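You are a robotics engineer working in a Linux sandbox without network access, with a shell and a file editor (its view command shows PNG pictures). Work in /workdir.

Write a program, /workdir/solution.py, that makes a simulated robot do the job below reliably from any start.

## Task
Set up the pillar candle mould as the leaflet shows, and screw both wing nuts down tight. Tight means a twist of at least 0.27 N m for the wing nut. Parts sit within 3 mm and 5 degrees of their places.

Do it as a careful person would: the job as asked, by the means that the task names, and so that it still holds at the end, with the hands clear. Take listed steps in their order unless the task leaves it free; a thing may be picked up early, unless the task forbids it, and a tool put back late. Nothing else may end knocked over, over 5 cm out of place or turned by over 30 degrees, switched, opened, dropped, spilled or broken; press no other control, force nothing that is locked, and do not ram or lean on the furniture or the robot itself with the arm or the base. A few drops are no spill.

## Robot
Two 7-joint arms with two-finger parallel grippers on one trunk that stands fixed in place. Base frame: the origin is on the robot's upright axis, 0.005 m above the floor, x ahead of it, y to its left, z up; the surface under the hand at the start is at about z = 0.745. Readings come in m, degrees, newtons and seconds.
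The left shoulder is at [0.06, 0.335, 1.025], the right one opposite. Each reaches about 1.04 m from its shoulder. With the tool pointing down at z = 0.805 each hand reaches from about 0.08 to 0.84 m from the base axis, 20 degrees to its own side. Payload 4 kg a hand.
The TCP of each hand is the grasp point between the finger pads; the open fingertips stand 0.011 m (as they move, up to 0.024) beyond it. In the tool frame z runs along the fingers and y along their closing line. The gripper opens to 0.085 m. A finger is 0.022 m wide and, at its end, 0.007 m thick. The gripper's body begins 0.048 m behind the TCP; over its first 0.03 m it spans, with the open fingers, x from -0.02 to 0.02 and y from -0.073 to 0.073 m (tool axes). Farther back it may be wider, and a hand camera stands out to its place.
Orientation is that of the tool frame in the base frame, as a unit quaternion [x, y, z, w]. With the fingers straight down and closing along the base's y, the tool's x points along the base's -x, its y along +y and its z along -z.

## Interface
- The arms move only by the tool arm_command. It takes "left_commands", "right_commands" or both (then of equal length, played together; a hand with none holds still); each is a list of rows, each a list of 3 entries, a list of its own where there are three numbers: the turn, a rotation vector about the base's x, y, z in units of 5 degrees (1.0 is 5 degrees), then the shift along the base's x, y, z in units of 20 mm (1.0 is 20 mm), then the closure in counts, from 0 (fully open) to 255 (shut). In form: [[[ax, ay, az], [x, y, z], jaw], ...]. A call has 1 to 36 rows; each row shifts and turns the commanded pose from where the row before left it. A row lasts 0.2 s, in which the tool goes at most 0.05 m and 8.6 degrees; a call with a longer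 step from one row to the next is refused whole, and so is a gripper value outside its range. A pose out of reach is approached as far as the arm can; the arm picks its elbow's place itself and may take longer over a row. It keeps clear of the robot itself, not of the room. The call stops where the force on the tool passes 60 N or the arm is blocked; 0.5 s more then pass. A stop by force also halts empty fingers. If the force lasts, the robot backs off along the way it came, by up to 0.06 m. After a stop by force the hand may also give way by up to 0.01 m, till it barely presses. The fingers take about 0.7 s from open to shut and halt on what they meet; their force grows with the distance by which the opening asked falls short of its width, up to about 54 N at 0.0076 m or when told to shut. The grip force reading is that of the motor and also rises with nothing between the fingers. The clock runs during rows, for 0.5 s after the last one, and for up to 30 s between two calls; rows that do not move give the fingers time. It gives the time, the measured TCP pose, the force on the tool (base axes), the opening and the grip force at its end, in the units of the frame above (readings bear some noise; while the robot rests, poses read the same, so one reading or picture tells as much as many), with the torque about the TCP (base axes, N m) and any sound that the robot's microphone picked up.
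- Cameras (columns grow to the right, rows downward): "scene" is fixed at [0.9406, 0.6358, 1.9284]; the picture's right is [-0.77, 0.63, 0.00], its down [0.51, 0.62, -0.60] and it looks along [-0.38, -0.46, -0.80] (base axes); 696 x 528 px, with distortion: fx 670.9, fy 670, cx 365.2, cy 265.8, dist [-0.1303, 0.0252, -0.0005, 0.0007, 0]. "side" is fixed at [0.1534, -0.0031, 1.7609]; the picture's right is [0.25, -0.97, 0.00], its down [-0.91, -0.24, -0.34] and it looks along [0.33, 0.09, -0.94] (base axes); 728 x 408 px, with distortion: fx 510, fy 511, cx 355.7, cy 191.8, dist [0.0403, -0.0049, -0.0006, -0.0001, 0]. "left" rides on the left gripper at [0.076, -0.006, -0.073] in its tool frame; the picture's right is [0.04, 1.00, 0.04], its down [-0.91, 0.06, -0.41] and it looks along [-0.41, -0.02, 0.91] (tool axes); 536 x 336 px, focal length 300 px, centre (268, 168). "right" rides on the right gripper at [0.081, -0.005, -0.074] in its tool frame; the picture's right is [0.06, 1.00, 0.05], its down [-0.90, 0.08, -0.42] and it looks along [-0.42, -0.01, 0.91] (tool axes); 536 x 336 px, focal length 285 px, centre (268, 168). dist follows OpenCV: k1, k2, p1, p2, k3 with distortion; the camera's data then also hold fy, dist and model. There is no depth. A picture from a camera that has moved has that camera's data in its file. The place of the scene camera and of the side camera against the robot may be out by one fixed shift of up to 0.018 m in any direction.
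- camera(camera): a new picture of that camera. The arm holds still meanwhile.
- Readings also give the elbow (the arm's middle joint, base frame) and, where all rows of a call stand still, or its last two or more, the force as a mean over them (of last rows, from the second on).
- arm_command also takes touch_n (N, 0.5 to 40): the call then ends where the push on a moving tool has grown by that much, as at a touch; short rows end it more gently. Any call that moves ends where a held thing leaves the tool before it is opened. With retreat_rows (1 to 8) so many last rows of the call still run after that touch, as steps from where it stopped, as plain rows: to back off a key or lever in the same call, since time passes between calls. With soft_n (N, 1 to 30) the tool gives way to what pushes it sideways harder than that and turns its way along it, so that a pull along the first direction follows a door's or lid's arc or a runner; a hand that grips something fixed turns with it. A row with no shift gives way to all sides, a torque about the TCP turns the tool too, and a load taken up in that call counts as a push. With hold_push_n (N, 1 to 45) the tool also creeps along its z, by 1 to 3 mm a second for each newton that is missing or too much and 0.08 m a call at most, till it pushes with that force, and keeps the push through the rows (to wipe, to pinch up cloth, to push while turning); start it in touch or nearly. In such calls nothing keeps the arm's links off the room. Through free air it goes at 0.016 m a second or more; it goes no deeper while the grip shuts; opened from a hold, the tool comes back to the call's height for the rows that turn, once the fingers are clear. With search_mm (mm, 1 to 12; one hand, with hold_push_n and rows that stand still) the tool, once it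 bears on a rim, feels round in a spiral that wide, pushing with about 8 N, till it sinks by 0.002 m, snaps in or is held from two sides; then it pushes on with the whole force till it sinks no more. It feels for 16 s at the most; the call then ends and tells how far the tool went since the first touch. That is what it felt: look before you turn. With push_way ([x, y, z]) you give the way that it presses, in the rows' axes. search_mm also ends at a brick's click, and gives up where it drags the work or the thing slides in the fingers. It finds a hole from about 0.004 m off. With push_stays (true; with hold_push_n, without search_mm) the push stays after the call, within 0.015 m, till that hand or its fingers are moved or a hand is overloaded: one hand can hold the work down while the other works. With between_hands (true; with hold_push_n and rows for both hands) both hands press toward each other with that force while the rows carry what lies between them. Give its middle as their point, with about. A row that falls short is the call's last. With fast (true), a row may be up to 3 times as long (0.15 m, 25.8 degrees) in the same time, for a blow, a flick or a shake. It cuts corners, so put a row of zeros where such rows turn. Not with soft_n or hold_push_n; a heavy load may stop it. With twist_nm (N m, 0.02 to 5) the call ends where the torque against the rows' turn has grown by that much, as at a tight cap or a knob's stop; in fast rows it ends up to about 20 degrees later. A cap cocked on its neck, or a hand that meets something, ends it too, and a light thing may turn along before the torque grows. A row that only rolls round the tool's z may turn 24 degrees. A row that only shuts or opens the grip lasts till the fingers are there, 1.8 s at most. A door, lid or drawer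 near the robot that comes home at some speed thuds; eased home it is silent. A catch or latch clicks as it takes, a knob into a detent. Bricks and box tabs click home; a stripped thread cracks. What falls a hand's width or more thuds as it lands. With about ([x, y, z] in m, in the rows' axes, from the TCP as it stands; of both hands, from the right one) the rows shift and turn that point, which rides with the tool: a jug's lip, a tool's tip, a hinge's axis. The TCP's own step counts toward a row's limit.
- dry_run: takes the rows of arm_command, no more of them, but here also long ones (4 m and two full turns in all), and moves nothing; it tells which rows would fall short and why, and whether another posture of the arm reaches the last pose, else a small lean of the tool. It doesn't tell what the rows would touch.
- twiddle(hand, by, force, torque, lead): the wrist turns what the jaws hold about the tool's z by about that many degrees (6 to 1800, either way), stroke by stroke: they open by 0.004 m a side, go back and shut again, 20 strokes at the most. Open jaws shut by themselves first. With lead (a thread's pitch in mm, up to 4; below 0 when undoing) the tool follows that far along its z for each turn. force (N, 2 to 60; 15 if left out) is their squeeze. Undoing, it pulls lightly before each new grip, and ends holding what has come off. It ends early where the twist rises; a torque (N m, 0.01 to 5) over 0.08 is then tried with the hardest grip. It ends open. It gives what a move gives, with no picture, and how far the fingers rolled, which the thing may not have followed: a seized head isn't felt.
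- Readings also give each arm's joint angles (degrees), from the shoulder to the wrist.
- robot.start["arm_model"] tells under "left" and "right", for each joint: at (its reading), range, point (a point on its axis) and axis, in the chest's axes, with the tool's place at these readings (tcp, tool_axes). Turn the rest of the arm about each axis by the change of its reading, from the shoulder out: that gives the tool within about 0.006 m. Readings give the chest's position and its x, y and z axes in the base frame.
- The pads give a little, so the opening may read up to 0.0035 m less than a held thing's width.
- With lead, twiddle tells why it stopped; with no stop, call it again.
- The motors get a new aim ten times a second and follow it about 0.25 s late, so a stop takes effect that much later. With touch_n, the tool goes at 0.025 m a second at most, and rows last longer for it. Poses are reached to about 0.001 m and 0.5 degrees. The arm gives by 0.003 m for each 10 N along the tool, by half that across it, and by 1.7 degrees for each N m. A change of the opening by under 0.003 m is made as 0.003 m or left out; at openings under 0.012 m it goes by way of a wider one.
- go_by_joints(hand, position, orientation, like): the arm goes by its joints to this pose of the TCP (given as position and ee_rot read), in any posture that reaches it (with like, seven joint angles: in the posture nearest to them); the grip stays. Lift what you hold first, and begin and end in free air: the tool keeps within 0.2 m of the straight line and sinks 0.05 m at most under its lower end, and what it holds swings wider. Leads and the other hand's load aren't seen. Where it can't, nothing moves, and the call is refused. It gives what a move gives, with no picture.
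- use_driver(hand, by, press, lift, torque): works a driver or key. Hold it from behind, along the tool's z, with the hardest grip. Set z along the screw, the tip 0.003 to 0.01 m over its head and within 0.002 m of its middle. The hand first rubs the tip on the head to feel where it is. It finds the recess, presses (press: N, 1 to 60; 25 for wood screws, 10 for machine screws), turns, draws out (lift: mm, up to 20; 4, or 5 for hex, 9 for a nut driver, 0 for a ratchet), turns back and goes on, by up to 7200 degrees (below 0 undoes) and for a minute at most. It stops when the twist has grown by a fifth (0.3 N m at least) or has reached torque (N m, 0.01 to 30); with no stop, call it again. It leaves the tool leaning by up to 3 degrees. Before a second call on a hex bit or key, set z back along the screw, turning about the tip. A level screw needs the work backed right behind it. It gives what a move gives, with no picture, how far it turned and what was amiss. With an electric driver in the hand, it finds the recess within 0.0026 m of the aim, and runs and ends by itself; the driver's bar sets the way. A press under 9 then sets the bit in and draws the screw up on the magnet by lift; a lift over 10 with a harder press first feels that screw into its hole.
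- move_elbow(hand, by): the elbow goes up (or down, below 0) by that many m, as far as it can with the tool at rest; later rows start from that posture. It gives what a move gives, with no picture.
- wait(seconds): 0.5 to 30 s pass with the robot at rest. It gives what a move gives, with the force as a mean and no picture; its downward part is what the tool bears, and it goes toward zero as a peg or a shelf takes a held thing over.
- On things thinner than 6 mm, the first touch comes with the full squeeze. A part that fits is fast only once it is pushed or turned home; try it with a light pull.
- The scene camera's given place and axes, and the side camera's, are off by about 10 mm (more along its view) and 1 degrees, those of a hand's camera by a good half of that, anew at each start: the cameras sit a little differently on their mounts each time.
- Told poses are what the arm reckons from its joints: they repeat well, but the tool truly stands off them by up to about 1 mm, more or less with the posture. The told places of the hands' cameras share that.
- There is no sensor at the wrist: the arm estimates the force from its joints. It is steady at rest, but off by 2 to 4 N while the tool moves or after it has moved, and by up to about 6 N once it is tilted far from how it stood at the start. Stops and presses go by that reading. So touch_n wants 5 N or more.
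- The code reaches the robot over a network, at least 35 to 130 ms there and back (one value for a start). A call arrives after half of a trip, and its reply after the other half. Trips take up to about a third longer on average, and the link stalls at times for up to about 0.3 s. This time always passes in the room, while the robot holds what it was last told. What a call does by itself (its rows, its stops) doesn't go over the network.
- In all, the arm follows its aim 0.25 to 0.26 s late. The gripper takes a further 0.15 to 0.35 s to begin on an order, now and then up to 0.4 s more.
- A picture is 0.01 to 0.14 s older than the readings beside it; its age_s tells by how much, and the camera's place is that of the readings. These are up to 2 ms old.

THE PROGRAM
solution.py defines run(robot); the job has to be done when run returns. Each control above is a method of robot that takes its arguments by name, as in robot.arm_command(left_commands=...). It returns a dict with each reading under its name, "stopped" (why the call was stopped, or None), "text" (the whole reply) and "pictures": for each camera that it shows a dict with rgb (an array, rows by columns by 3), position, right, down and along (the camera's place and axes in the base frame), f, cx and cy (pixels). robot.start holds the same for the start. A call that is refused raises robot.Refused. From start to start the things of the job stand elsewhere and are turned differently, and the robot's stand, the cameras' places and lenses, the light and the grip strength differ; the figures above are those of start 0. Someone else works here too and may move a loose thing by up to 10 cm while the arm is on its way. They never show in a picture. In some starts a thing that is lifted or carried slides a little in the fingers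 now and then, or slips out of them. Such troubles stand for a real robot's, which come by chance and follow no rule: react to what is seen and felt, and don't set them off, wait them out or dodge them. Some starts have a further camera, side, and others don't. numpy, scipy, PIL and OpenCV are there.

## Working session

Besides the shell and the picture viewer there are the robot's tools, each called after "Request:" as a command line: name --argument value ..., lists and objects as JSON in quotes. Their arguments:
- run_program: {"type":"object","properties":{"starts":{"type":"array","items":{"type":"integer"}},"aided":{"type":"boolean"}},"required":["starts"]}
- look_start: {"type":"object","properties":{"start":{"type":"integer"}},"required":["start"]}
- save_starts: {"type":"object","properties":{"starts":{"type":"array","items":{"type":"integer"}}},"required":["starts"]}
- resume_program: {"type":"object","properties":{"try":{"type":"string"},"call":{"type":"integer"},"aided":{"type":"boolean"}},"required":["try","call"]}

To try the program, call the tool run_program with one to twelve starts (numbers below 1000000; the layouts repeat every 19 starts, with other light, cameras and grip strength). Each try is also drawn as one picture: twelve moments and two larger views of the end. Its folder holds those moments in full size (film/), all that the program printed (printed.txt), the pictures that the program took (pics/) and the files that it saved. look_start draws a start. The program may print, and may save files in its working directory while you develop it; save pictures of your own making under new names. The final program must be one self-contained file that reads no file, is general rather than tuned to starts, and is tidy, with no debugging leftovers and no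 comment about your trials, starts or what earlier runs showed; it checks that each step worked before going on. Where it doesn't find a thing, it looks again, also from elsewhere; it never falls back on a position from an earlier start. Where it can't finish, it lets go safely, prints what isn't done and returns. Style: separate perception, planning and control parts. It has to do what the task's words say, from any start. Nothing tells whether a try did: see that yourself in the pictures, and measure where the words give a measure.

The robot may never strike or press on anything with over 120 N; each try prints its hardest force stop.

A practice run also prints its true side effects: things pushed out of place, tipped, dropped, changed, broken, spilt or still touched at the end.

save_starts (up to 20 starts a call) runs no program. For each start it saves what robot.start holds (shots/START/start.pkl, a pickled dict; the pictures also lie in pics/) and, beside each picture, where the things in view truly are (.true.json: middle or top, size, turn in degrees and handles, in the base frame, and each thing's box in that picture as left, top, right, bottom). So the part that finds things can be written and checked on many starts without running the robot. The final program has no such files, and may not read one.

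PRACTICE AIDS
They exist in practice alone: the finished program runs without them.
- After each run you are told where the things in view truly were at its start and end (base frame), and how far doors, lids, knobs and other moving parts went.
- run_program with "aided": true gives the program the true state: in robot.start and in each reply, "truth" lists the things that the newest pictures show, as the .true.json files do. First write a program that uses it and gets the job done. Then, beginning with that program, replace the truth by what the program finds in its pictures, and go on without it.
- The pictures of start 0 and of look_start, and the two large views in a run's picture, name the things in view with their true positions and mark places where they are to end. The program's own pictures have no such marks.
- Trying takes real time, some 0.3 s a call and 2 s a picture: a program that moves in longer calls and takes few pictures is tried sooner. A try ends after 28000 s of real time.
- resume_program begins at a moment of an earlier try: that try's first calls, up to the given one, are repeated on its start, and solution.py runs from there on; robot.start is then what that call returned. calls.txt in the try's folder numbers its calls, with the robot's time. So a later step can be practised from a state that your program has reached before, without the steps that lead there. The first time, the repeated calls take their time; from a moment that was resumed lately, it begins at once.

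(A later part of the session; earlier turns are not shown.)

Request:
run_program --starts '[189,190,192,194,198,184]' --aided true

```text
start 189: the program ran to its end; ended at 634 s after 384 calls; force stops 0; side effects: none; picture: runs/060_start189/film.png
truly, at the start (base frame, m): mould base middle [0.525, -0.014, 0.81], turned 53.0 degrees; wick pin middle [0.403, 0.179, 0.816], turned -38.0 degrees; mould half middle [0.438, 0.329, 0.807], turned 116.0 degrees; mould half middle [0.565, 0.189, 0.807], turned -168.0 degrees; clamp band middle [0.445, -0.448, 0.767], turned -23.0 degrees; top bar middle [0.645, -0.313, 0.774], turned -91.0 degrees; wing nut middle [0.518, -0.443, 0.757], turned -83.0 degrees; wing nut middle [0.549, -0.333, 0.766], turned -171.0 degrees; mould clamp board middle [0.559, -0.311, 0.759], turned -91.0 degrees; mould half board middle [0.5, 0.29, 0.754], turned -92.0 degrees; mould leaflet middle [0.815, -0.025, 0.881], turned -84.0 degrees
truly, at the end (base frame, m): mould base middle [0.525, -0.014, 0.81], turned 53.0 degrees; wick pin middle [0.525, -0.014, 0.812], turned -44.0 degrees; mould half middle [0.518, -0.024, 0.807], turned -127.0 degrees; mould half middle [0.534, -0.003, 0.807], turned 53.0 degrees; clamp band middle [0.526, -0.014, 0.813], turned 53.0 degrees; top bar middle [0.526, -0.013, 0.859], turned 53.0 degrees; wing nut middle [0.518, -0.443, 0.757], turned -83.0 degrees; wing nut middle [0.549, -0.333, 0.766], turned -171.0 degrees
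#246 Setback: test drop.
#282 Setback: test drop.
#336 Setback: test drop.
#381 Giving up: end of test.
#384 Not done: placing a nut, placing a nut, tightening a nut, tightening a nut.

start 190: the program ran to its end; ended at 1276 s after 537 calls; force stops 0; side effects: none; picture: runs/060_start190/film.png
truly, at the start (base frame, m): mould base middle [0.547, -0.068, 0.808], turned 105.0 degrees; wick pin middle [0.474, 0.194, 0.813], turned -152.0 degrees; mould half middle [0.492, 0.377, 0.804], turned 47.0 degrees; mould half middle [0.557, 0.354, 0.804], turned -4.0 degrees; clamp band middle [0.49, -0.258, 0.767], turned 121.0 degrees; top bar middle [0.698, -0.285, 0.77], turned 48.0 degrees; wing nut middle [0.535, -0.189, 0.762], turned -172.0 degrees; wing nut middle [0.627, -0.182, 0.762], turned 124.0 degrees; mould clamp board middle [0.612, -0.299, 0.755], turned -88.0 degrees; mould half board middle [0.59, 0.278, 0.751], turned -94.0 degrees
truly, at the end (base frame, m): mould base middle [0.547, -0.068, 0.808], turned 105.0 degrees; wick pin middle [0.546, -0.068, 0.809], turned -156.0 degrees; mould half middle [0.551, -0.081, 0.804], turned -75.0 degrees; mould half middle [0.543, -0.055, 0.804], turned 106.0 degrees; clamp band middle [0.547, -0.068, 0.81], turned -74.0 degrees; top bar middle [0.494, -0.093, 0.75], turned 105.0 degrees; wing nut middle [0.535, -0.189, 0.762], turned -172.0 degrees; wing nut middle [0.627, -0.182, 0.762], turned 124.0 degrees
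#230 Setback: test drop.
#264 Setback: test drop.
#280 Setback: there is no way to move the bar.
#293 Setback: there is no way to move the bar.
#306 Setback: there is no way to move the bar.
#319 Setback: there is no way to move the bar.
#338 Setback: there is no way to move the bar.
#352 Setback: there is no way to move the bar.
#371 Setback: there is no way to move the bar.
#384 Setback: there is no way to move the bar.
#398 Setback: there is no way to move the bar.
#417 Setback: there is no way to move the bar.
#430 Setback: there is no way to move the bar.
#443 Setback: there is no way to move the bar.
#456 Setback: there is no way to move the bar.
#469 Setback: there is no way to move the bar.
#482 Setback: there is no way to move the bar.
#495 Setback: there is no way to move the bar.
#508 Setback: there is no way to move the bar.
#521 Setback: there is no way to move the bar.
#534 Setback: there is no way to move the bar.
#534 Giving up: too many tries have failed.
#537 Not done: placing a bar, placing a nut, placing a nut, tightening a nut, tightening a nut.

start 192: the program ran to its end; ended at 602 s after 380 calls; force stops 0; side effects: none; picture: runs/060_start192/film.png
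truly, at the start (base frame, m): mould base middle [0.551, 0.136, 0.812], turned -145.0 degrees; wick pin middle [0.53, 0.468, 0.816], turned 166.0 degrees; mould half middle [0.392, 0.373, 0.807], turned 97.0 degrees; mould half middle [0.542, 0.336, 0.807], turned 140.0 degrees; clamp band middle [0.446, -0.133, 0.77], turned 146.0 degrees; top bar middle [0.627, -0.139, 0.772], turned -90.0 degrees; wing nut middle [0.455, -0.25, 0.765], turned -106.0 degrees; wing nut middle [0.534, -0.252, 0.765], turned 70.0 degrees; mould half board middle [0.48, 0.449, 0.753], turned -84.0 degrees; mould leaflet middle [0.783, 0.179, 0.881], turned -83.0 degrees; mould clamp board middle [0.546, -0.139, 0.758], turned -90.0 degrees
truly, at the end (base frame, m): mould base middle [0.551, 0.136, 0.812], turned -145.0 degrees; wick pin middle [0.552, 0.136, 0.813], turned 141.0 degrees; mould half middle [0.562, 0.143, 0.808], turned 36.0 degrees; mould half middle [0.54, 0.128, 0.808], turned -144.0 degrees; clamp band middle [0.552, 0.135, 0.814], turned -144.0 degrees; top bar middle [0.551, 0.135, 0.862], turned -145.0 degrees; wing nut middle [0.455, -0.25, 0.765], turned -106.0 degrees; wing nut middle [0.534, -0.252, 0.765], turned 70.0 degrees
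#231 Setback: test drop.
#271 Setback: test drop.
#309 Setback: test drop.
#377 Giving up: end of test.
#380 Not done: placing a nut, placing a nut, tightening a nut, tightening a nut.

start 194: the program ran to its end; ended at 1642 s after 655 calls; force stops 0; side effects: none; picture: runs/060_start194/film.png
truly, at the start (base frame, m): mould base middle [0.464, -0.015, 0.824], turned -151.0 degrees; wick pin middle [0.542, 0.374, 0.829], turned -9.0 degrees; mould half middle [0.417, 0.239, 0.819], turned 13.0 degrees; mould half middle [0.432, 0.408, 0.819], turned 145.0 degrees; clamp band middle [0.441, -0.267, 0.78], turned 76.0 degrees; top bar middle [0.559, -0.299, 0.78], turned -157.0 degrees; wing nut middle [0.362, -0.29, 0.775], turned 82.0 degrees; wing nut middle [0.617, -0.345, 0.764], turned 22.0 degrees; mould clamp board middle [0.48, -0.267, 0.767], turned -105.0 degrees; mould half board middle [0.519, 0.282, 0.763], turned -94.0 degrees; mould leaflet middle [0.787, -0.017, 0.89], turned -96.0 degrees
truly, at the end (base frame, m): mould base middle [0.464, -0.015, 0.824], turned -151.0 degrees; wick pin middle [0.464, -0.014, 0.826], turned 24.0 degrees; mould half middle [0.476, -0.008, 0.821], turned 29.0 degrees; mould half middle [0.452, -0.022, 0.821], turned -151.0 degrees; clamp band middle [0.464, -0.015, 0.827], turned 29.0 degrees; top bar middle [0.438, 0.043, 0.763], turned -149.0 degrees; wing nut middle [0.362, -0.29, 0.775], turned 82.0 degrees; wing nut middle [0.617, -0.345, 0.764], turned 22.0 degrees; mould clamp board middle [0.48, -0.267, 0.767], turned -105.0 degrees
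#67 Setback: the part left the fingers.
#251 Setback: test drop.
#282 Setback: test drop.
#312 Setback: test drop.
#329 Setback: there is no way to move the bar.
#342 Setback: there is no way to move the bar.
#355 Setback: there is no way to move the bar.
#368 Setback: there is no way to move the bar.
#389 Setback: there is no way to move the bar.
#411 Setback: there is no way to move the bar.
#446 Setback: there is no way to move the bar.
#459 Setback: there is no way to move the bar.
#506 Setback: there is no way to move the bar.
#528 Setback: the bar is not where it was thought to be.
#562 Setback: there is no way to move the bar.
#575 Setback: there is no way to move the bar.
#588 Setback: there is no way to move the bar.
#601 Setback: there is no way to move the bar.
#626 Setback: there is no way to move the bar.
#639 Setback: there is no way to move the bar.
#652 Setback: there is no way to move the bar.
#652 Giving up: too many tries have failed.
#655 Not done: placing a bar, placing a nut, placing a nut, tightening a nut, tightening a nut.

start 198: the program ran to its end; ended at 533 s after 329 calls; force stops 0; side effects: none; picture: runs/060_start198/film.png
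truly, at the start (base frame, m): mould base middle [0.518, -0.137, 0.822], turned 160.0 degrees; wick pin middle [0.557, 0.172, 0.827], turned 50.0 degrees; mould half middle [0.565, 0.061, 0.818], turned -48.0 degrees; mould half middle [0.432, 0.245, 0.818], turned -98.0 degrees; clamp band middle [0.352, -0.443, 0.781], turned 147.0 degrees; top bar middle [0.559, -0.368, 0.784], turned 86.0 degrees; wing nut middle [0.443, -0.288, 0.776], turned -143.0 degrees; wing nut middle [0.424, -0.411, 0.776], turned -134.0 degrees; mould clamp board middle [0.47, -0.393, 0.768], turned -72.0 degrees; mould half board middle [0.464, 0.148, 0.764], turned -82.0 degrees
truly, at the end (base frame, m): mould base middle [0.518, -0.137, 0.822], turned 160.0 degrees; wick pin middle [0.518, -0.137, 0.824], turned 31.0 degrees; mould half middle [0.532, -0.142, 0.819], turned -20.0 degrees; mould half middle [0.506, -0.133, 0.819], turned 160.0 degrees; clamp band middle [0.519, -0.138, 0.825], turned 160.0 degrees; top bar middle [0.519, -0.137, 0.873], turned 160.0 degrees; wing nut middle [0.443, -0.288, 0.776], turned -143.0 degrees; wing nut middle [0.424, -0.411, 0.776], turned -134.0 degrees; black bag middle [0.188, 0.714, 0.957], its own corners [[0.053, 0.52, 0.957], [0.316, 0.516, 0.959], [0.323, 0.916, 0.956], [0.059, 0.92, 0.956]], 100% lying open; mould clamp board middle [0.47, -0.393, 0.768], turned -72.0 degrees
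#218 Setback: the part left the fingers.
#251 Setback: test drop.
#280 Setback: the part left the fingers.
#327 Giving up: end of test.
#329 Not done: placing a nut, placing a nut, tightening a nut, tightening a nut.

start 184: the program ran to its end; ended at 560 s after 369 calls; force stops 0; side effects: none; picture: runs/060_start184/film.png
truly, at the start (base frame, m): mould base middle [0.524, -0.129, 0.821], turned -99.0 degrees; wick pin middle [0.53, 0.095, 0.826], turned 24.0 degrees; mould half middle [0.482, 0.238, 0.817], turned 143.0 degrees; mould half middle [0.391, 0.107, 0.817], turned -132.0 degrees; clamp band middle [0.391, -0.379, 0.78], turned -65.0 degrees; top bar middle [0.587, -0.368, 0.782], turned -86.0 degrees; wing nut middle [0.381, -0.285, 0.776], turned 63.0 degrees; wing nut middle [0.484, -0.526, 0.765], turned 173.0 degrees; mould clamp board middle [0.507, -0.374, 0.768], turned -86.0 degrees; mould half board middle [0.514, 0.143, 0.764], turned -97.0 degrees; mould leaflet middle [0.795, -0.123, 0.891], turned -94.0 degrees
truly, at the end (base frame, m): mould base middle [0.524, -0.129, 0.821], turned -99.0 degrees; wick pin middle [0.524, -0.129, 0.823], turned -15.0 degrees; mould half middle [0.527, -0.116, 0.818], turned 81.0 degrees; mould half middle [0.522, -0.142, 0.818], turned -99.0 degrees; clamp band middle [0.525, -0.128, 0.824], turned 81.0 degrees; top bar middle [0.524, -0.129, 0.871], turned -99.0 degrees; wing nut middle [0.381, -0.285, 0.776], turned 63.0 degrees; wing nut middle [0.484, -0.526, 0.765], turned 173.0 degrees; black bag middle [0.257, 0.709, 0.957], its own corners [[0.116, 0.52, 0.957], [0.378, 0.507, 0.96], [0.398, 0.906, 0.957], [0.135, 0.919, 0.957]], 100% lying open
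#70 Setback: the pin is sliding out of the fingers.
#254 Setback: test drop.
#282 Setback: the part left the fingers.
#318 Setback: test drop.
#366 Giving up: end of test.
#369 Not done: placing a nut, placing a nut, tightening a nut, tightening a nut.
```

```bash
cd /workdir && ls dev dev/src && wc -l dev/src/*.py && cat dev/mk.sh && cat dev/src/f2_grasps.py
```

```text
dev:
alarm.py
c.py
cal
calib_h.py
calibbench.py
calibbench2.py
calls.py
chaos.py
dims.json
dims.py
drops.py
ed.py
ex1.py
ex2.py
ex3.py
ex4.py
exlib.py
extra.py
fall.py
fallplan.py
fallscene.py
final_v1.py
final_v2.py
final_v3.py
final_v4.py
final_v5.py
final_v6.py
furnbench.py
gather.py
gather2.py
gripbench.py
hook.py
lean.py
lib0.py
load.py
mk.sh
mont.py
nopin.py
nutturn.py
ortho.py
p.sh
par.sh
pics.py
pinch_test.py
replay.py
smoke.py
src
strokes.sh
truth.py
truthlib.py

dev/src:
a_geometry.py
b_shape.py
c_parts.py
d1_fit.py
d2_table.py
d3_find.py
d4_scene.py
e_kinematics.py
f1_ways.py
f2_grasps.py
g_arm.py
h1_crew.py
h2_handling.py
i_job.py
   103 dev/src/a_geometry.py
   142 dev/src/b_shape.py
   238 dev/src/c_parts.py
   261 dev/src/d1_fit.py
   128 dev/src/d2_table.py
   187 dev/src/d3_find.py
   229 dev/src/d4_scene.py
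    95 dev/src/e_kinematics.py
   126 dev/src/f1_ways.py
   323 dev/src/f2_grasps.py
   152 dev/src/g_arm.py
   127 dev/src/h1_crew.py
   241 dev/src/h2_handling.py
   172 dev/src/i_job.py
  2524 total
#!/bin/bash
# mk.sh [plain | resume-try calls]
cd /workdir; cat dev/src/*.py > solution.py
if [ "$1" != plain ]; then
  cat dev/hook.py >> solution.py
  if [ -n "$1" ]; then echo "RESUME=('$1',$2)" >> solution.py; else echo "RESUME=None" >> solution.py; fi
  [ -f dev/extra.py ] && cat dev/extra.py >> solution.py
fi
python3 -c "exec(open('solution.py').read())" && wc -l solution.py
GAP = 5 * MM


@dataclass
class Grasp:
    """The tool's pose in the part's frame, the part's width there and how far back the fingers are clear of it."""
    tool: np.ndarray
    width: float
    standoff: float
    rough: bool

    @property
    def opening(self):
        return self.width + 2 * GAP

    def fits(self, width):
        """Whether fingers that have halted at this width hold the part."""
        return width > 2 * MM and (self.rough or abs(width - self.width) < 3.5 * MM)


class Grasps:
    """All grasps of one kind of part, as arrays. Those with the same attitude differ only by a few millimetres."""

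    def __init__(self, kind, holds, rough=False):
        mm, rows = kind.scale * MM, []
        for attitude, (hold, side, angle) in enumerate(itertools.product(holds, (1, -1), np.arange(0, 360, 7.5))):
            frame = shift(np.array(hold.point) * mm) @ turn(hold.closing, angle) @ swing(Y, side * hold.closing)
            tip = fingertip(hold.width * mm)
            for rank, depth in enumerate(hold.depths):
                for offset in (0, *hold.offsets, *np.negative(hold.offsets)):
                    rows.append((frame @ shift([offset * MM, 0, depth * mm - tip]), hold.width * mm,
                                 hold.cost + rank + abs(offset) / 8, attitude))
        self.kind, self.rough = kind, rough
        self.tools, self.widths, self.costs, self.attitudes = map(np.array, zip(*rows))

    def __getitem__(self, index):
        tool, width = self.tools[index], self.widths[index]
        nearest = apply(inverse(tool), self.kind.shape.skin)[:, 2].min()
        return Grasp(tool, width, min(fingertip(width) - nearest + 12 * MM, 0.06), self.rough)

    def above(self, pose, level):
        """Which grasps of the part at this pose keep the hand over the level."""
        up, height = np.split(pose[2] @ self.tools, [3], axis=1)
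        tips = (height[:, 0] + up[:, 2] * fingertip(self.widths) - abs(up[:, 0]) * 11 * MM
                - abs(up[:, 1]) * self.widths / 2)
        palm = (height + up @ np.vstack(PALM.corners).T).min(axis=1)
        return (tips > level - 0.5 * MM) & (palm > level + 5 * MM)


def pinches(kind, pose):
    """Rough holds all round the part as it lies, which serve to take it out of a tight place.

    A pad that closes along a nut's axis may jam between the wings, so such a hold is the last resort.
    """
    skin = kind.shape.skin / (kind.scale * MM)
    centre = skin.mean(axis=0)
    depth = -((skin - centre) @ pose[2, :3]).min()
    for way in range(0, 180, 9):
        closing = heading(way) @ pose[:3, :3]
        across, length = (skin - centre) @ closing, np.ptp(skin @ np.cross(pose[2, :3], closing))
        width, may_jam = np.ptp(across), kind.screwed and abs(closing[0]) < 0.6 * abs(closing[2])
        if width < 65:
            yield Hold(centre + closing * (across.min() + width / 2), closing, width, (depth - 1.5, depth / 2, 0),
                       (4, 8, *np.arange(20, length / 4, 12)), width * length / 1500 + 30 * may_jam)


class Stop:
    """A pose in which a part is picked up or let go, with the cost of each grasp there for each arm.

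    Let go, the part comes to rest at the stop called then, or in the seat with the given number.
    """

    def __init__(self, grasps, pose, arms, bodies, seat=None, toll=0.0, most_lean=80):
        self.grasps, self.pose, self.bodies, self.seat, self.toll = grasps, pose, bodies, seat, toll
        self.then, self.checked, kind = self, set(), grasps.kind
        lean = np.degrees(np.arccos(np.clip(-grasps.tools[:, :3, 2] @ pose[2, :3], -1, 1)))
        if seat is None:
            fitting = (lean < most_lean) & grasps.above(pose, apply(pose, kind.shape.skin)[:, 2].min())
            costs, lift = (lean / 35) ** 2, 0.03
        else:
            fitting = (lean < 1) & (grasps.costs == 0) if kind.screwed else lean < 25
            costs, lift = (lean / 10) ** 2, kind.entry[2]
        self.costs = np.full((len(arms), len(lean)), np.inf, np.float32)
        if fitting.any():
            _, first, back = np.unique(grasps.attitudes[fitting], return_index=True, return_inverse=True)
            tools = pose @ grasps.tools[fitting][first]
            for row, arm in zip(self.costs, arms):
                comfort = arm.kinematics.solve(np.r_[tools, shift(Z * lift) @ tools])[1].reshape(2, -1).mean(axis=0)
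                row[fitting] = (costs + grasps.costs / 2)[fitting] + comfort[back]

    def toll_from(self, source):
        return self.toll + apart(source.pose, self.pose)[1] / 120 * (self.seat is None)

    def check(self, index):
        """Adds what the things around make this grasp cost; tells whether that had been done before."""
        if index in self.checked:
            return True
        self.checked.add(index)
        grasp, part = self.grasps[index], self.grasps.kind.body(self.pose)
        tool = self.pose @ grasp.tool
        way = [tool @ shift(-Z * back) for back in np.linspace(0, grasp.standoff, 4)]
        grounds = [body for body in self.bodies if body.kind in GROUNDS]
        things = [body for body in self.bodies if body.kind not in GROUNDS]

        def crowded(margin):
            """Only the ground may come nearer than the margin, and only from below."""
            hands = [(fingers(grasp.width), tool)] + [(fingers(grasp.opening), pose) for pose in way]
            raised = shift(Z * (margin + 0.6 * MM))
            return any(touches(shape, pose, things, margin) or touches(shape, raised @ pose, grounds, margin)
                       for shape, pose in hands)

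        if any(touches(PALM, pose, self.bodies, 5 * MM) for pose in way[::3]):
            self.costs[:, self.grasps.attitudes == self.grasps.attitudes[index]] += 2
            self.costs[:, index] = np.inf
        elif (crowded(MM) or touches(PALM, tool, [part], 3 * MM)
              or any(touches(fingers(grasp.opening), pose, [part], 2 * MM) for pose in way)):
            self.costs[:, index] = np.inf
        else:
            self.costs[:, index] += 3 * crowded(2.5 * MM) + crowded(6 * MM) + touches(PALM, tool, things, 0.02)
        return False


@dataclass
class Transfer:
    """One move of a part: by which arm, with which grasp, and to which stop."""
    arm: object
    grasp: Grasp
    target: Stop


@dataclass
class Push:
    """One slide of a part that lies between or before the fingers: by which arm, with which grasp, to which pose."""
    arm: object
    grasp: Grasp
    target: np.ndarray


def best_transfer(source, target, arms):
    """The cheapest transfer between two stops and its cost, which is infinite if there is none."""
    while True:
        costs = source.costs + target.costs
        arm, index = np.unravel_index(costs.argmin(), costs.shape)
        if np.isinf(costs[arm, index]) or (source.check(index) and target.check(index)):
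            return Transfer(arms[arm], source.grasps[index], target), costs[arm, index] + target.toll_from(source)


def first_transfer(source, targets, arms):
    """The first of the cheapest chain of transfers from the source into a seat, by an A* search."""
    def expand(stop, spent, first):
        for target in targets:
            bound = spent + (stop.costs + target.costs).min() + target.toll_from(stop) + rest[target.then]
            heapq.heappush(queue, (bound, next(order), spent, stop, target, first))

    finish = np.min([target.costs for target in targets if target.seat is not None], axis=0)
    rest = {stop: 0 if stop.seat is not None else min((stop.costs + finish).min(), finish.min() + 15)
            for stop in targets}
    queue, order, reached = [], itertools.count(), set()
    expand(source, 0, None)
    while queue and np.isfinite(queue[0][0]):
        bound, _, spent, stop, target, first = heapq.heappop(queue)
        if target.then in reached:
            continue
        transfer, cost = best_transfer(stop, target, arms)
        if spent + cost + rest[target.then] > bound + 0.01:
            heapq.heappush(queue, (spent + cost + rest[target.then], next(order), spent, stop, target, first))
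        elif target.seat is not None:
            return first or transfer
        else:
            reached.add(target.then)
            expand(target.then, spent + cost, first or transfer)
    return None


class Planner:
    """Chooses the next transfer or push of one part. Tool poses like the shunned ones cost extra."""

    def __init__(self, scene, part, arms, shunned):
        self.scene, self.part, self.arms, self.shunned = scene, part, arms, shunned
        self.kind, self.bodies = scene.kit[part.kind], scene.obstacles(part)

    def plan(self):
        """The next move, or None. A lying nut with no room for a finger beside a wing is first pushed clear."""
        grasps = Grasps(self.kind, self.kind.holds)
        if self.kind is not self.scene.next_kind():
            return self._set_aside(grasps) or self._pull_clear()
        push = self.kind.screwed and tilt_of(self.part.pose) > 45 and self._push_clear()
        if push and any(self._is_blocked(unit(self.part.pose[:3, 0] * [side, side, 0]) * 0.017) for side in (-1, 1)):
            return push
        source, seats = self._stop(grasps, self.part.pose), self._seats(grasps)
        return (first_transfer(source, seats, self.arms)
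                or first_transfer(source, seats + self._rests(grasps), self.arms)
                or push or self._pull_clear() or self._shove_clear())

    def _stop(self, grasps, pose, **traits):
        stop = Stop(grasps, pose, self.arms, self.bodies, **traits)
        for tool in self.shunned:
            if np.linalg.norm(tool[:3, 3] - pose[:3, 3]) < 2 * self.kind.shape.radius + 0.02:
                off = inverse(tool) @ pose @ grasps.tools - np.eye(4)
                stop.costs += 3 * (abs(off[:, :3]) < [0.15, 0.15, 0.15, 0.012]).all(axis=(1, 2))
        return stop

    def _seats(self, grasps):
        kind = self.kind
        turns = [turn(Z, yaw) for yaw in range(0, 360, 30)] if kind.screwed else kind.symmetries
        return [self._stop(grasps, self.scene.base.pose @ kind.seats[seat] @ same, seat=seat)
                for seat in self.scene.free_seats(kind) for same in turns]

    @cached_property
    def _room(self):
        """For each cell of the plan, how much free and level ground the part would have around it there."""
        table = self.scene.table
        free = (table.from_edge > 0.04) & ~Plan.footprint(self.scene.things(self.part))
        room = sum(ndimage.distance_transform_edt(level & free) for level in (table.raised, table.bare & ~table.raised))
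        return np.minimum(room * Plan.STEP - self.part.shape.radius, 0.04)

    @cached_property
    def _spots(self):
        """A few level places with room for the part, near it and around the mould, each with its toll."""
        scene, part = self.scene, self.part
        places = Plan.places(np.argwhere(self._room > 0.015)[::7])
        spots = np.c_[places, scene.table.ground(places)]
        tolls = 8 + 10 * np.linalg.norm(spots - part.middle, axis=1) - 60 * Plan.at(self._room, places)
        anchors = [part.middle, *(part.middle + ring(0.1, 0, 3)), *(scene.base.middle + ring(0.18, 0, 6)[1:])]
        chosen = {(40 * np.linalg.norm(places - anchor[:2], axis=1) + tolls).argmin()
                  for anchor in anchors if len(spots)}
        return [(spots[i], tolls[i]) for i in sorted(chosen)]

    def _rests(self, grasps):
        """The stops at which the part may be put down on its way, to be turned over or gripped anew."""
        kind, stops = self.kind, []
        for (spot, toll), yaw, lie in itertools.product(self._spots, range(0, 360, 30), kind.lies[:2]):
            frame = shift(spot) @ turn(Z, yaw)
            rest = self._stop(grasps, frame @ kind.resting(lie), toll=toll)
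            stops.append(rest)
            for share in (0.55, 1) if kind.slack and lie is kind.lies[0] else ():
                tilted = frame @ kind.resting(turn(X, share * kind.slack))
                stops.append(self._stop(grasps, tilted, toll=toll + 1.5 * share ** 2))
                stops[-1].then = rest
        return stops

    def _is_blocked(self, way):
        """Whether the part meets something as it slides by so much."""
        return any(touches(self.part.shape, shift(way * share + Z * 4 * MM) @ self.part.pose, self.bodies, MM)
                   for share in (0.25, 0.5, 0.75, 1))

    def _ways_out(self, ways, least_room):
        """Those of the ways by which the part can slide over level ground to more room, each with its cost."""
        place, table = self.part.middle, self.scene.table
        least = max(least_room, Plan.at(self._room, place) + 8 * MM)
        for way in ways:
            room = Plan.at(self._room, place + way)
            if room > least and table.ground(place + way) == table.ground(place) and not self._is_blocked(way):
                yield way, 50 * np.linalg.norm(way) - 400 * min(room, 0.025)

    def _can_sweep(self, tool, way, opening):
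        """Whether the hand has room to go this way from a pose at which it has not failed before."""
        return (all(apart(tool, other)[0] > 6 * MM for other in self.shunned)
                and hand_is_clear(tool, opening, self.bodies, 1.5 * MM)
                and line_is_clear(shift(way) @ tool, tool, opening, self.bodies, 1.5 * MM))

    def _pushes(self):
        """The pushes into the open with one finger before the part and one behind it, each with its cost."""
        part, offsets = self.part, np.linspace(-10.5, 10.5, 7) * MM
        heart, level = apply(part.pose, part.shape.heart), self.scene.table.ground(part.middle) + 3 * MM
        ways = self._ways_out(np.vstack([ring(length, 0, 60) for length in (0.04, 0.07)]), 0)
        for (way, cost), side, offset in itertools.product(ways, (-1, 1), offsets):
            frame = pose_of(np.c_[np.cross(Z, unit(way)) * side, unit(way) * side, -Z], heart)
            across = apply(inverse(frame) @ part.pose, part.shape.skin)[:, 1]
            width = np.ptp(across)
            tool = at_height(frame @ shift([offset, across.min() + width / 2, 0]), level + fingertip(width))
            grasp = Grasp(inverse(part.pose) @ tool, width, standoff=0.03, rough=True)
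            if self._can_sweep(tool, way, grasp.opening):
                for arm in self.arms:
                    discomfort = arm.kinematics.solve([tool, shift(way) @ tool])[1].mean()
                    yield Push(arm, grasp, shift(way) @ part.pose), cost + discomfort + (offset / (4 * MM)) ** 2

    def _push_clear(self):
        push, cost = min(self._pushes(), key=lambda option: option[1], default=(None, np.inf))
        return push if np.isfinite(cost) else None

    def _behind(self, attitude, way):
        """The tool pose in this attitude with both fingertips close behind the part, to shove it this way."""
        part, hand, ahead = self.part, fingers(2 * GAP), unit(way)
        skin, heart = apply(part.pose, part.shape.skin), apply(part.pose, part.shape.heart)
        rear = skin[np.argsort(skin @ ahead)[:len(skin) // 5]]
        tool = shift(heart) @ attitude @ shift(-Z * fingertip(2 * GAP))
        tool = shift(Z * (rear[:, 2].min() + 3 * MM - apply(tool, hand.skin)[:, 2].min())) @ tool
        while touches(hand, tool, [part], 3 * MM):
            tool = shift(-ahead * 3 * MM) @ tool
        return tool

    def _shove_clear(self):
        """A push with shut fingers, for a part that they can't get round; the hand leans if it has to."""
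        part = self.part
        yaw = np.degrees(np.arctan2(part.pose[1, 0], part.pose[0, 0]))
        ways = self._ways_out(np.vstack([ring(length, 0, 40, yaw) for length in (0.04, 0.08, 0.12)]), -np.inf)
        trailing = [attitude for attitude in downward_attitudes(90) if attitude[0, 2] > -0.01]
        options = [(cost + ((180 - tilt_of(attitude)) / 20) ** 2 + abs(aside), way, attitude, aside * MM)
                   for (way, cost), attitude, aside in itertools.product(ways, trailing, (0, -6, 6))]
        for _, way, attitude, aside in sorted(options, key=lambda option: option[0]):
            frame = swing(X, unit(way))
            tool = shift(frame[:3, 1] * aside) @ self._behind(frame @ attitude, way)
            if self._can_sweep(tool, way, 2 * GAP):
                discomforts = [arm.kinematics.solve([tool, shift(way) @ tool])[1].mean() for arm in self.arms]
                if np.isfinite(min(discomforts)):
                    grasp = Grasp(inverse(part.pose) @ tool, 0.0, standoff=0.03, rough=True)
                    return Push(self.arms[np.argmin(discomforts)], grasp, shift(way) @ part.pose)
        return None

    def _pull_clear(self):
        kind = self.kind
        return (self._set_aside(Grasps(kind, pinches(kind, self.part.pose), rough=True))
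                or (self._set_aside(Grasps(kind, kind.ends), most_lean=75) if kind.ends else None))

    def _set_aside(self, grasps, most_lean=20):
        source, lying = self._stop(grasps, self.part.pose), self.kind.resting(pose_of(self.part.pose[:3, :3]))
        targets = [self._stop(grasps, shift(spot) @ lying, toll=toll, most_lean=most_lean) for spot, toll in self._spots]
        transfer, cost = min((best_transfer(source, target, self.arms) for target in targets),
                             key=lambda option: option[1], default=(None, np.inf))
        return transfer if np.isfinite(cost) else None
```

```bash
cd /workdir && cat dev/replay.py && cat dev/extra.py && cat dev/hook.py 2>/dev/null | head -80; ls runs | tail -20
```

```text
"""replay.py RUN [patch.py]: replays a try's tape with the try's own solution.py, offline"""
import sys,os,pickle
run_dir='/workdir/runs/'+sys.argv[1]
G={'__name__':'sol'}; sys.modules['sol']=type(sys)('sol'); G=sys.modules['sol'].__dict__
exec(compile(open(run_dir+'/solution.py').read(),run_dir+'/solution.py','exec'),G)
d=pickle.load(open(run_dir+'/tape.pkl','rb'))
class End(BaseException): pass
class Dummy:
    class Refused(Exception): pass
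    start=d['start']
    def __getattr__(s,n): raise End
G['OUT']='/tmp/ov'; G['End']=End; os.makedirs('/tmp/ov',exist_ok=True); G['overlay']=lambda *a:None; G['say']=lambda *a:None
if len(sys.argv)>2: exec(open(sys.argv[2]).read(),G)
try: G['plain_run'](G['Tape'](Dummy(),d['rec'],d['start']))
except End: pass
DROPS=[0]; RNG=[]
class Enough(Exception): pass
@spy(Handler,'insert')
def _(old,s):
    if not RNG: RNG.append(np.random.default_rng(int(s.arm.robot.start['pictures']['left']['rgb'].sum())))
    if s.kind.name!='bar' or DROPS[0]>=3: return old(s)
    DROPS[0]+=1; r=RNG[0]; sc=s.scene; arm=s.arm
    off=np.array([r.uniform(-12,12),r.choice([-1,1])*r.uniform(36,66),-5])*MM
    s.crew.travel(arm,sc.base.pose@shift(off)@inverse(sc.base.pose)@s.target.pose@inverse(arm.load.pose))
    say('CHAOS',off/MM); arm.load=None; arm.set_opening(arm.width+0.006); arm.pause(3)
    raise Lost('test drop',arm.pose[:3,3])
@spy(Job,'advance')
def _(old,s):
    if s.scene.next_kind().name=='nut': raise Hopeless('end of test')
    old(s)


# ---------------- development hook ----------------
import pickle,time,sys,os,traceback
np.set_printoptions(precision=1,suppress=True,linewidth=250)
NAME={'base':'mould base','half':'mould half','pin':'wick pin','band':'clamp band','bar':'top bar','nut':'wing nut'}
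REC=[]; NOW={'clock':0,'truth':[],'n':0}; OVER=[]
def say(*a): log(f"#{NOW['n']} {NOW['clock']:.0f}s",' '.join(' '.join(str(x) for x in a).split()).replace('[ ','[').replace(' ]',']'))
import builtins
def log(*t):
    with open(OUT+'/log.txt','a') as f: f.write(' '.join(t)+'\n')
def print(*a):
    t=' '.join(map(str,a)); log(t)
    if 'in its seat' not in t: builtins.print(f"#{NOW['n']}",t[:200])
class Tape:
    def __init__(s,robot,past=(),start=None):
        s.robot,s.past=robot,list(past); s.start=start or robot.start; s.Refused=robot.Refused
    def __getattr__(s,name):
        def call(**k):
            if len(REC)>1300: raise RuntimeError('too many calls')
            if s.past:
                n,_,r=s.past.pop(0); assert n==name,f'tape diverges at {len(REC)}: {n} {name}'
            else:
                try: r=getattr(s.robot,name)(**k)
                except s.Refused as e: r=str(e)
            if not isinstance(r,str) and name!='camera': r={a:b for a,b in r.items() if a!='pictures'}
            REC.append((name,k,r)); NOW['n']=len(REC)
            if isinstance(r,str): say('REFUSED',name,r[:150]); raise s.Refused(r)
            NOW['clock']=r.get('clock',NOW['clock'])
            if name=='camera': NOW['truth']=r.get('truth',[])
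            odd=[f'{a}:{b}'[:170] for a,b in r.items() if 'reach' in a or a=='heard' or (a=='stopped' and b and 'asked' not in b)]
            if odd: say('!!',*odd)
            if 'search_mm' in k: say('GROPE',[l for l in r['text'].split('\n') if not l.startswith(('left','right','chest','clock','truth'))])
            return {a:b for a,b in r.items() if a!='truth'}
        return call
def err(body,pose=None):
    pose=body.pose if pose is None else pose; m=apply(pose,body.shape.middle); T=[t for t in NOW['truth'] if t['name']==NAME[body.kind]]
    if not T: return f'at {m/MM} t{tilt_of(pose):.0f}'
    t=min(T,key=lambda t:np.linalg.norm(t['centre']-m)); return f"err {(m-t['centre'])/MM} t{tilt_of(pose):.0f}/{t['tilt']}"
def overlay(views,bodies,others,tag):
    for v in views:
        px=[v.outline(b,others)[1] for b in bodies]; P=px[0] if len(px[0]) else np.array([[0,0],[535,335.]])
        c=(P.min(0)+P.max(0))/2; k=240/(np.ptp(P,axis=0).max()+40); M=np.c_[np.eye(2)*k,120-c*k]
        im=cv2.warpAffine(np.ascontiguousarray(v.rgb[...,::-1]),M,(240,240),flags=cv2.INTER_CUBIC)
        for q,col in zip(px,[(0,255,0)]+[(0,200,255)]*9):
            for p in (q-c)*k+120: cv2.circle(im,(int(p[0]*16),int(p[1]*16)),7,col,-1,cv2.LINE_AA,4)
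        cv2.putText(im,f"{NOW['n']} {tag}",(2,12),0,.42,(255,0,255),1); OVER.append(1); cv2.imwrite(f"{OUT}/{NOW['n']:04d}_{len(OVER):03d}_{tag.split()[0]}.jpg",im)
def spy(cls,name):
    def deco(f):
        old=getattr(cls,name); setattr(cls,name,lambda *a,**k:f(old,*a,**k))
    return deco
@spy(Scene,'take_stock')
def _(old,s,*a):
    n=len(s.loose); old(s,*a); say('stock',[f'{p.kind} {p.middle[:2]/MM} t{tilt_of(p.pose):.0f}' for p in s.loose[n:]])
@spy(Scene,'relocate')
def _(old,s,part,views):
    m,b=old(s,part,views); say('relocate',b.kind,f'{m:.2f}',len(views),'moved',(b.middle-part.middle)/MM,err(b)); overlay(views,[b],s.things(part),f'reloc {m:.2f}'); return m,b
@spy(Scene,'confirm')
def _(old,s,part,view,earlier):
    m=part.middle; r=old(s,part,view,earlier); say('confirm',r,f'{agreement([view],part,s.things()):.2f}',(part.middle-m)/MM,err(part)); overlay([view],[part],s.things(),'confirm'); return r
@spy(Scene,'follow_mould')
def _(old,s,views,held=()):
    p=s.base.pose; r=old(s,views,held); t=twist_of(inverse(p)@s.base.pose)
    NOW['mould']=f"mould {r} {agreement(views,s.base,[*s.things(),*held]):.2f} {t[:3]/MM} {np.degrees(t[5]):.1f} {err(s.base).split(' t')[0]}"
    if held or not r: say(NOW['mould']); overlay(views,[*s.mould(),*held],[*s.things(),*held],'mould')
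    return r
@spy(Scene,'follow_load')
def _(old,s,view,load):
    b=old(s,view,load); say('load',b.kind,f'{agreement([view],b,s.things()):.2f}',(b.middle-load.middle)/MM,np.degrees(twist_of(b.pose@inverse(load.pose))[3:]),err(b,view.pose_of(b))); overlay([view],[b],s.things(),'load'); return b
@spy(Scene,'follow_nut')
def _(old,s,view,seat,exp):
    p=old(s,view,seat,exp); b=s.kit['nut'].body(p); o=s.things(s.mounted['nut',seat])
    NOW['nut']=f"nut {agreement([view],b,o):.2f} {(p-exp)[:3,3]/MM} gap {(p[2,3]-s.bar_top())/MM:.1f} {err(b).split(' t')[0]}"; overlay([view],[b,s.base],o,'nut'); return p
@spy(Screwing,'_grip')
def _(old,s): n=len(REC); old(s); NOW['g']=len(REC),s.arm.pose,len(REC)-n,s.arm.width
@spy(Screwing,'_note_nut')
def _(old,s,pose):
    if 'g' in NOW:
        n,at,c,w=NOW.pop('g'); h=s.arm.side; say(f'stroke {s.arm.kinematics.roll_of(at):.0f}>{s.arm.roll:.0f}','RETRY'*(c>5),f'w{w/MM:.1f}>{s.arm.width/MM:.1f} sunk {(at-s.arm.pose)[2,3]/MM:.1f}',NOW['nut'],NOW['mould'].split(' err')[0].split(' at')[0],'|',' '.join(f"{r[h+'_ft_force'][2]:.0f}/{r[h+'_ft_torque'][2]:.2f}"+'S'*bool(r['stopped']) for _,_,r in REC[n:] if not isinstance(r,str)).replace('0.','.'))
    old(s,pose)
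058_start183
058_start186
059_start187
059_start188
059_start189
059_start190
059_start191
059_start192
059_start193
059_start194
059_start195
059_start196
059_start197
059_start198
060_start184
060_start189
060_start190
060_start192
060_start194
060_start198
```

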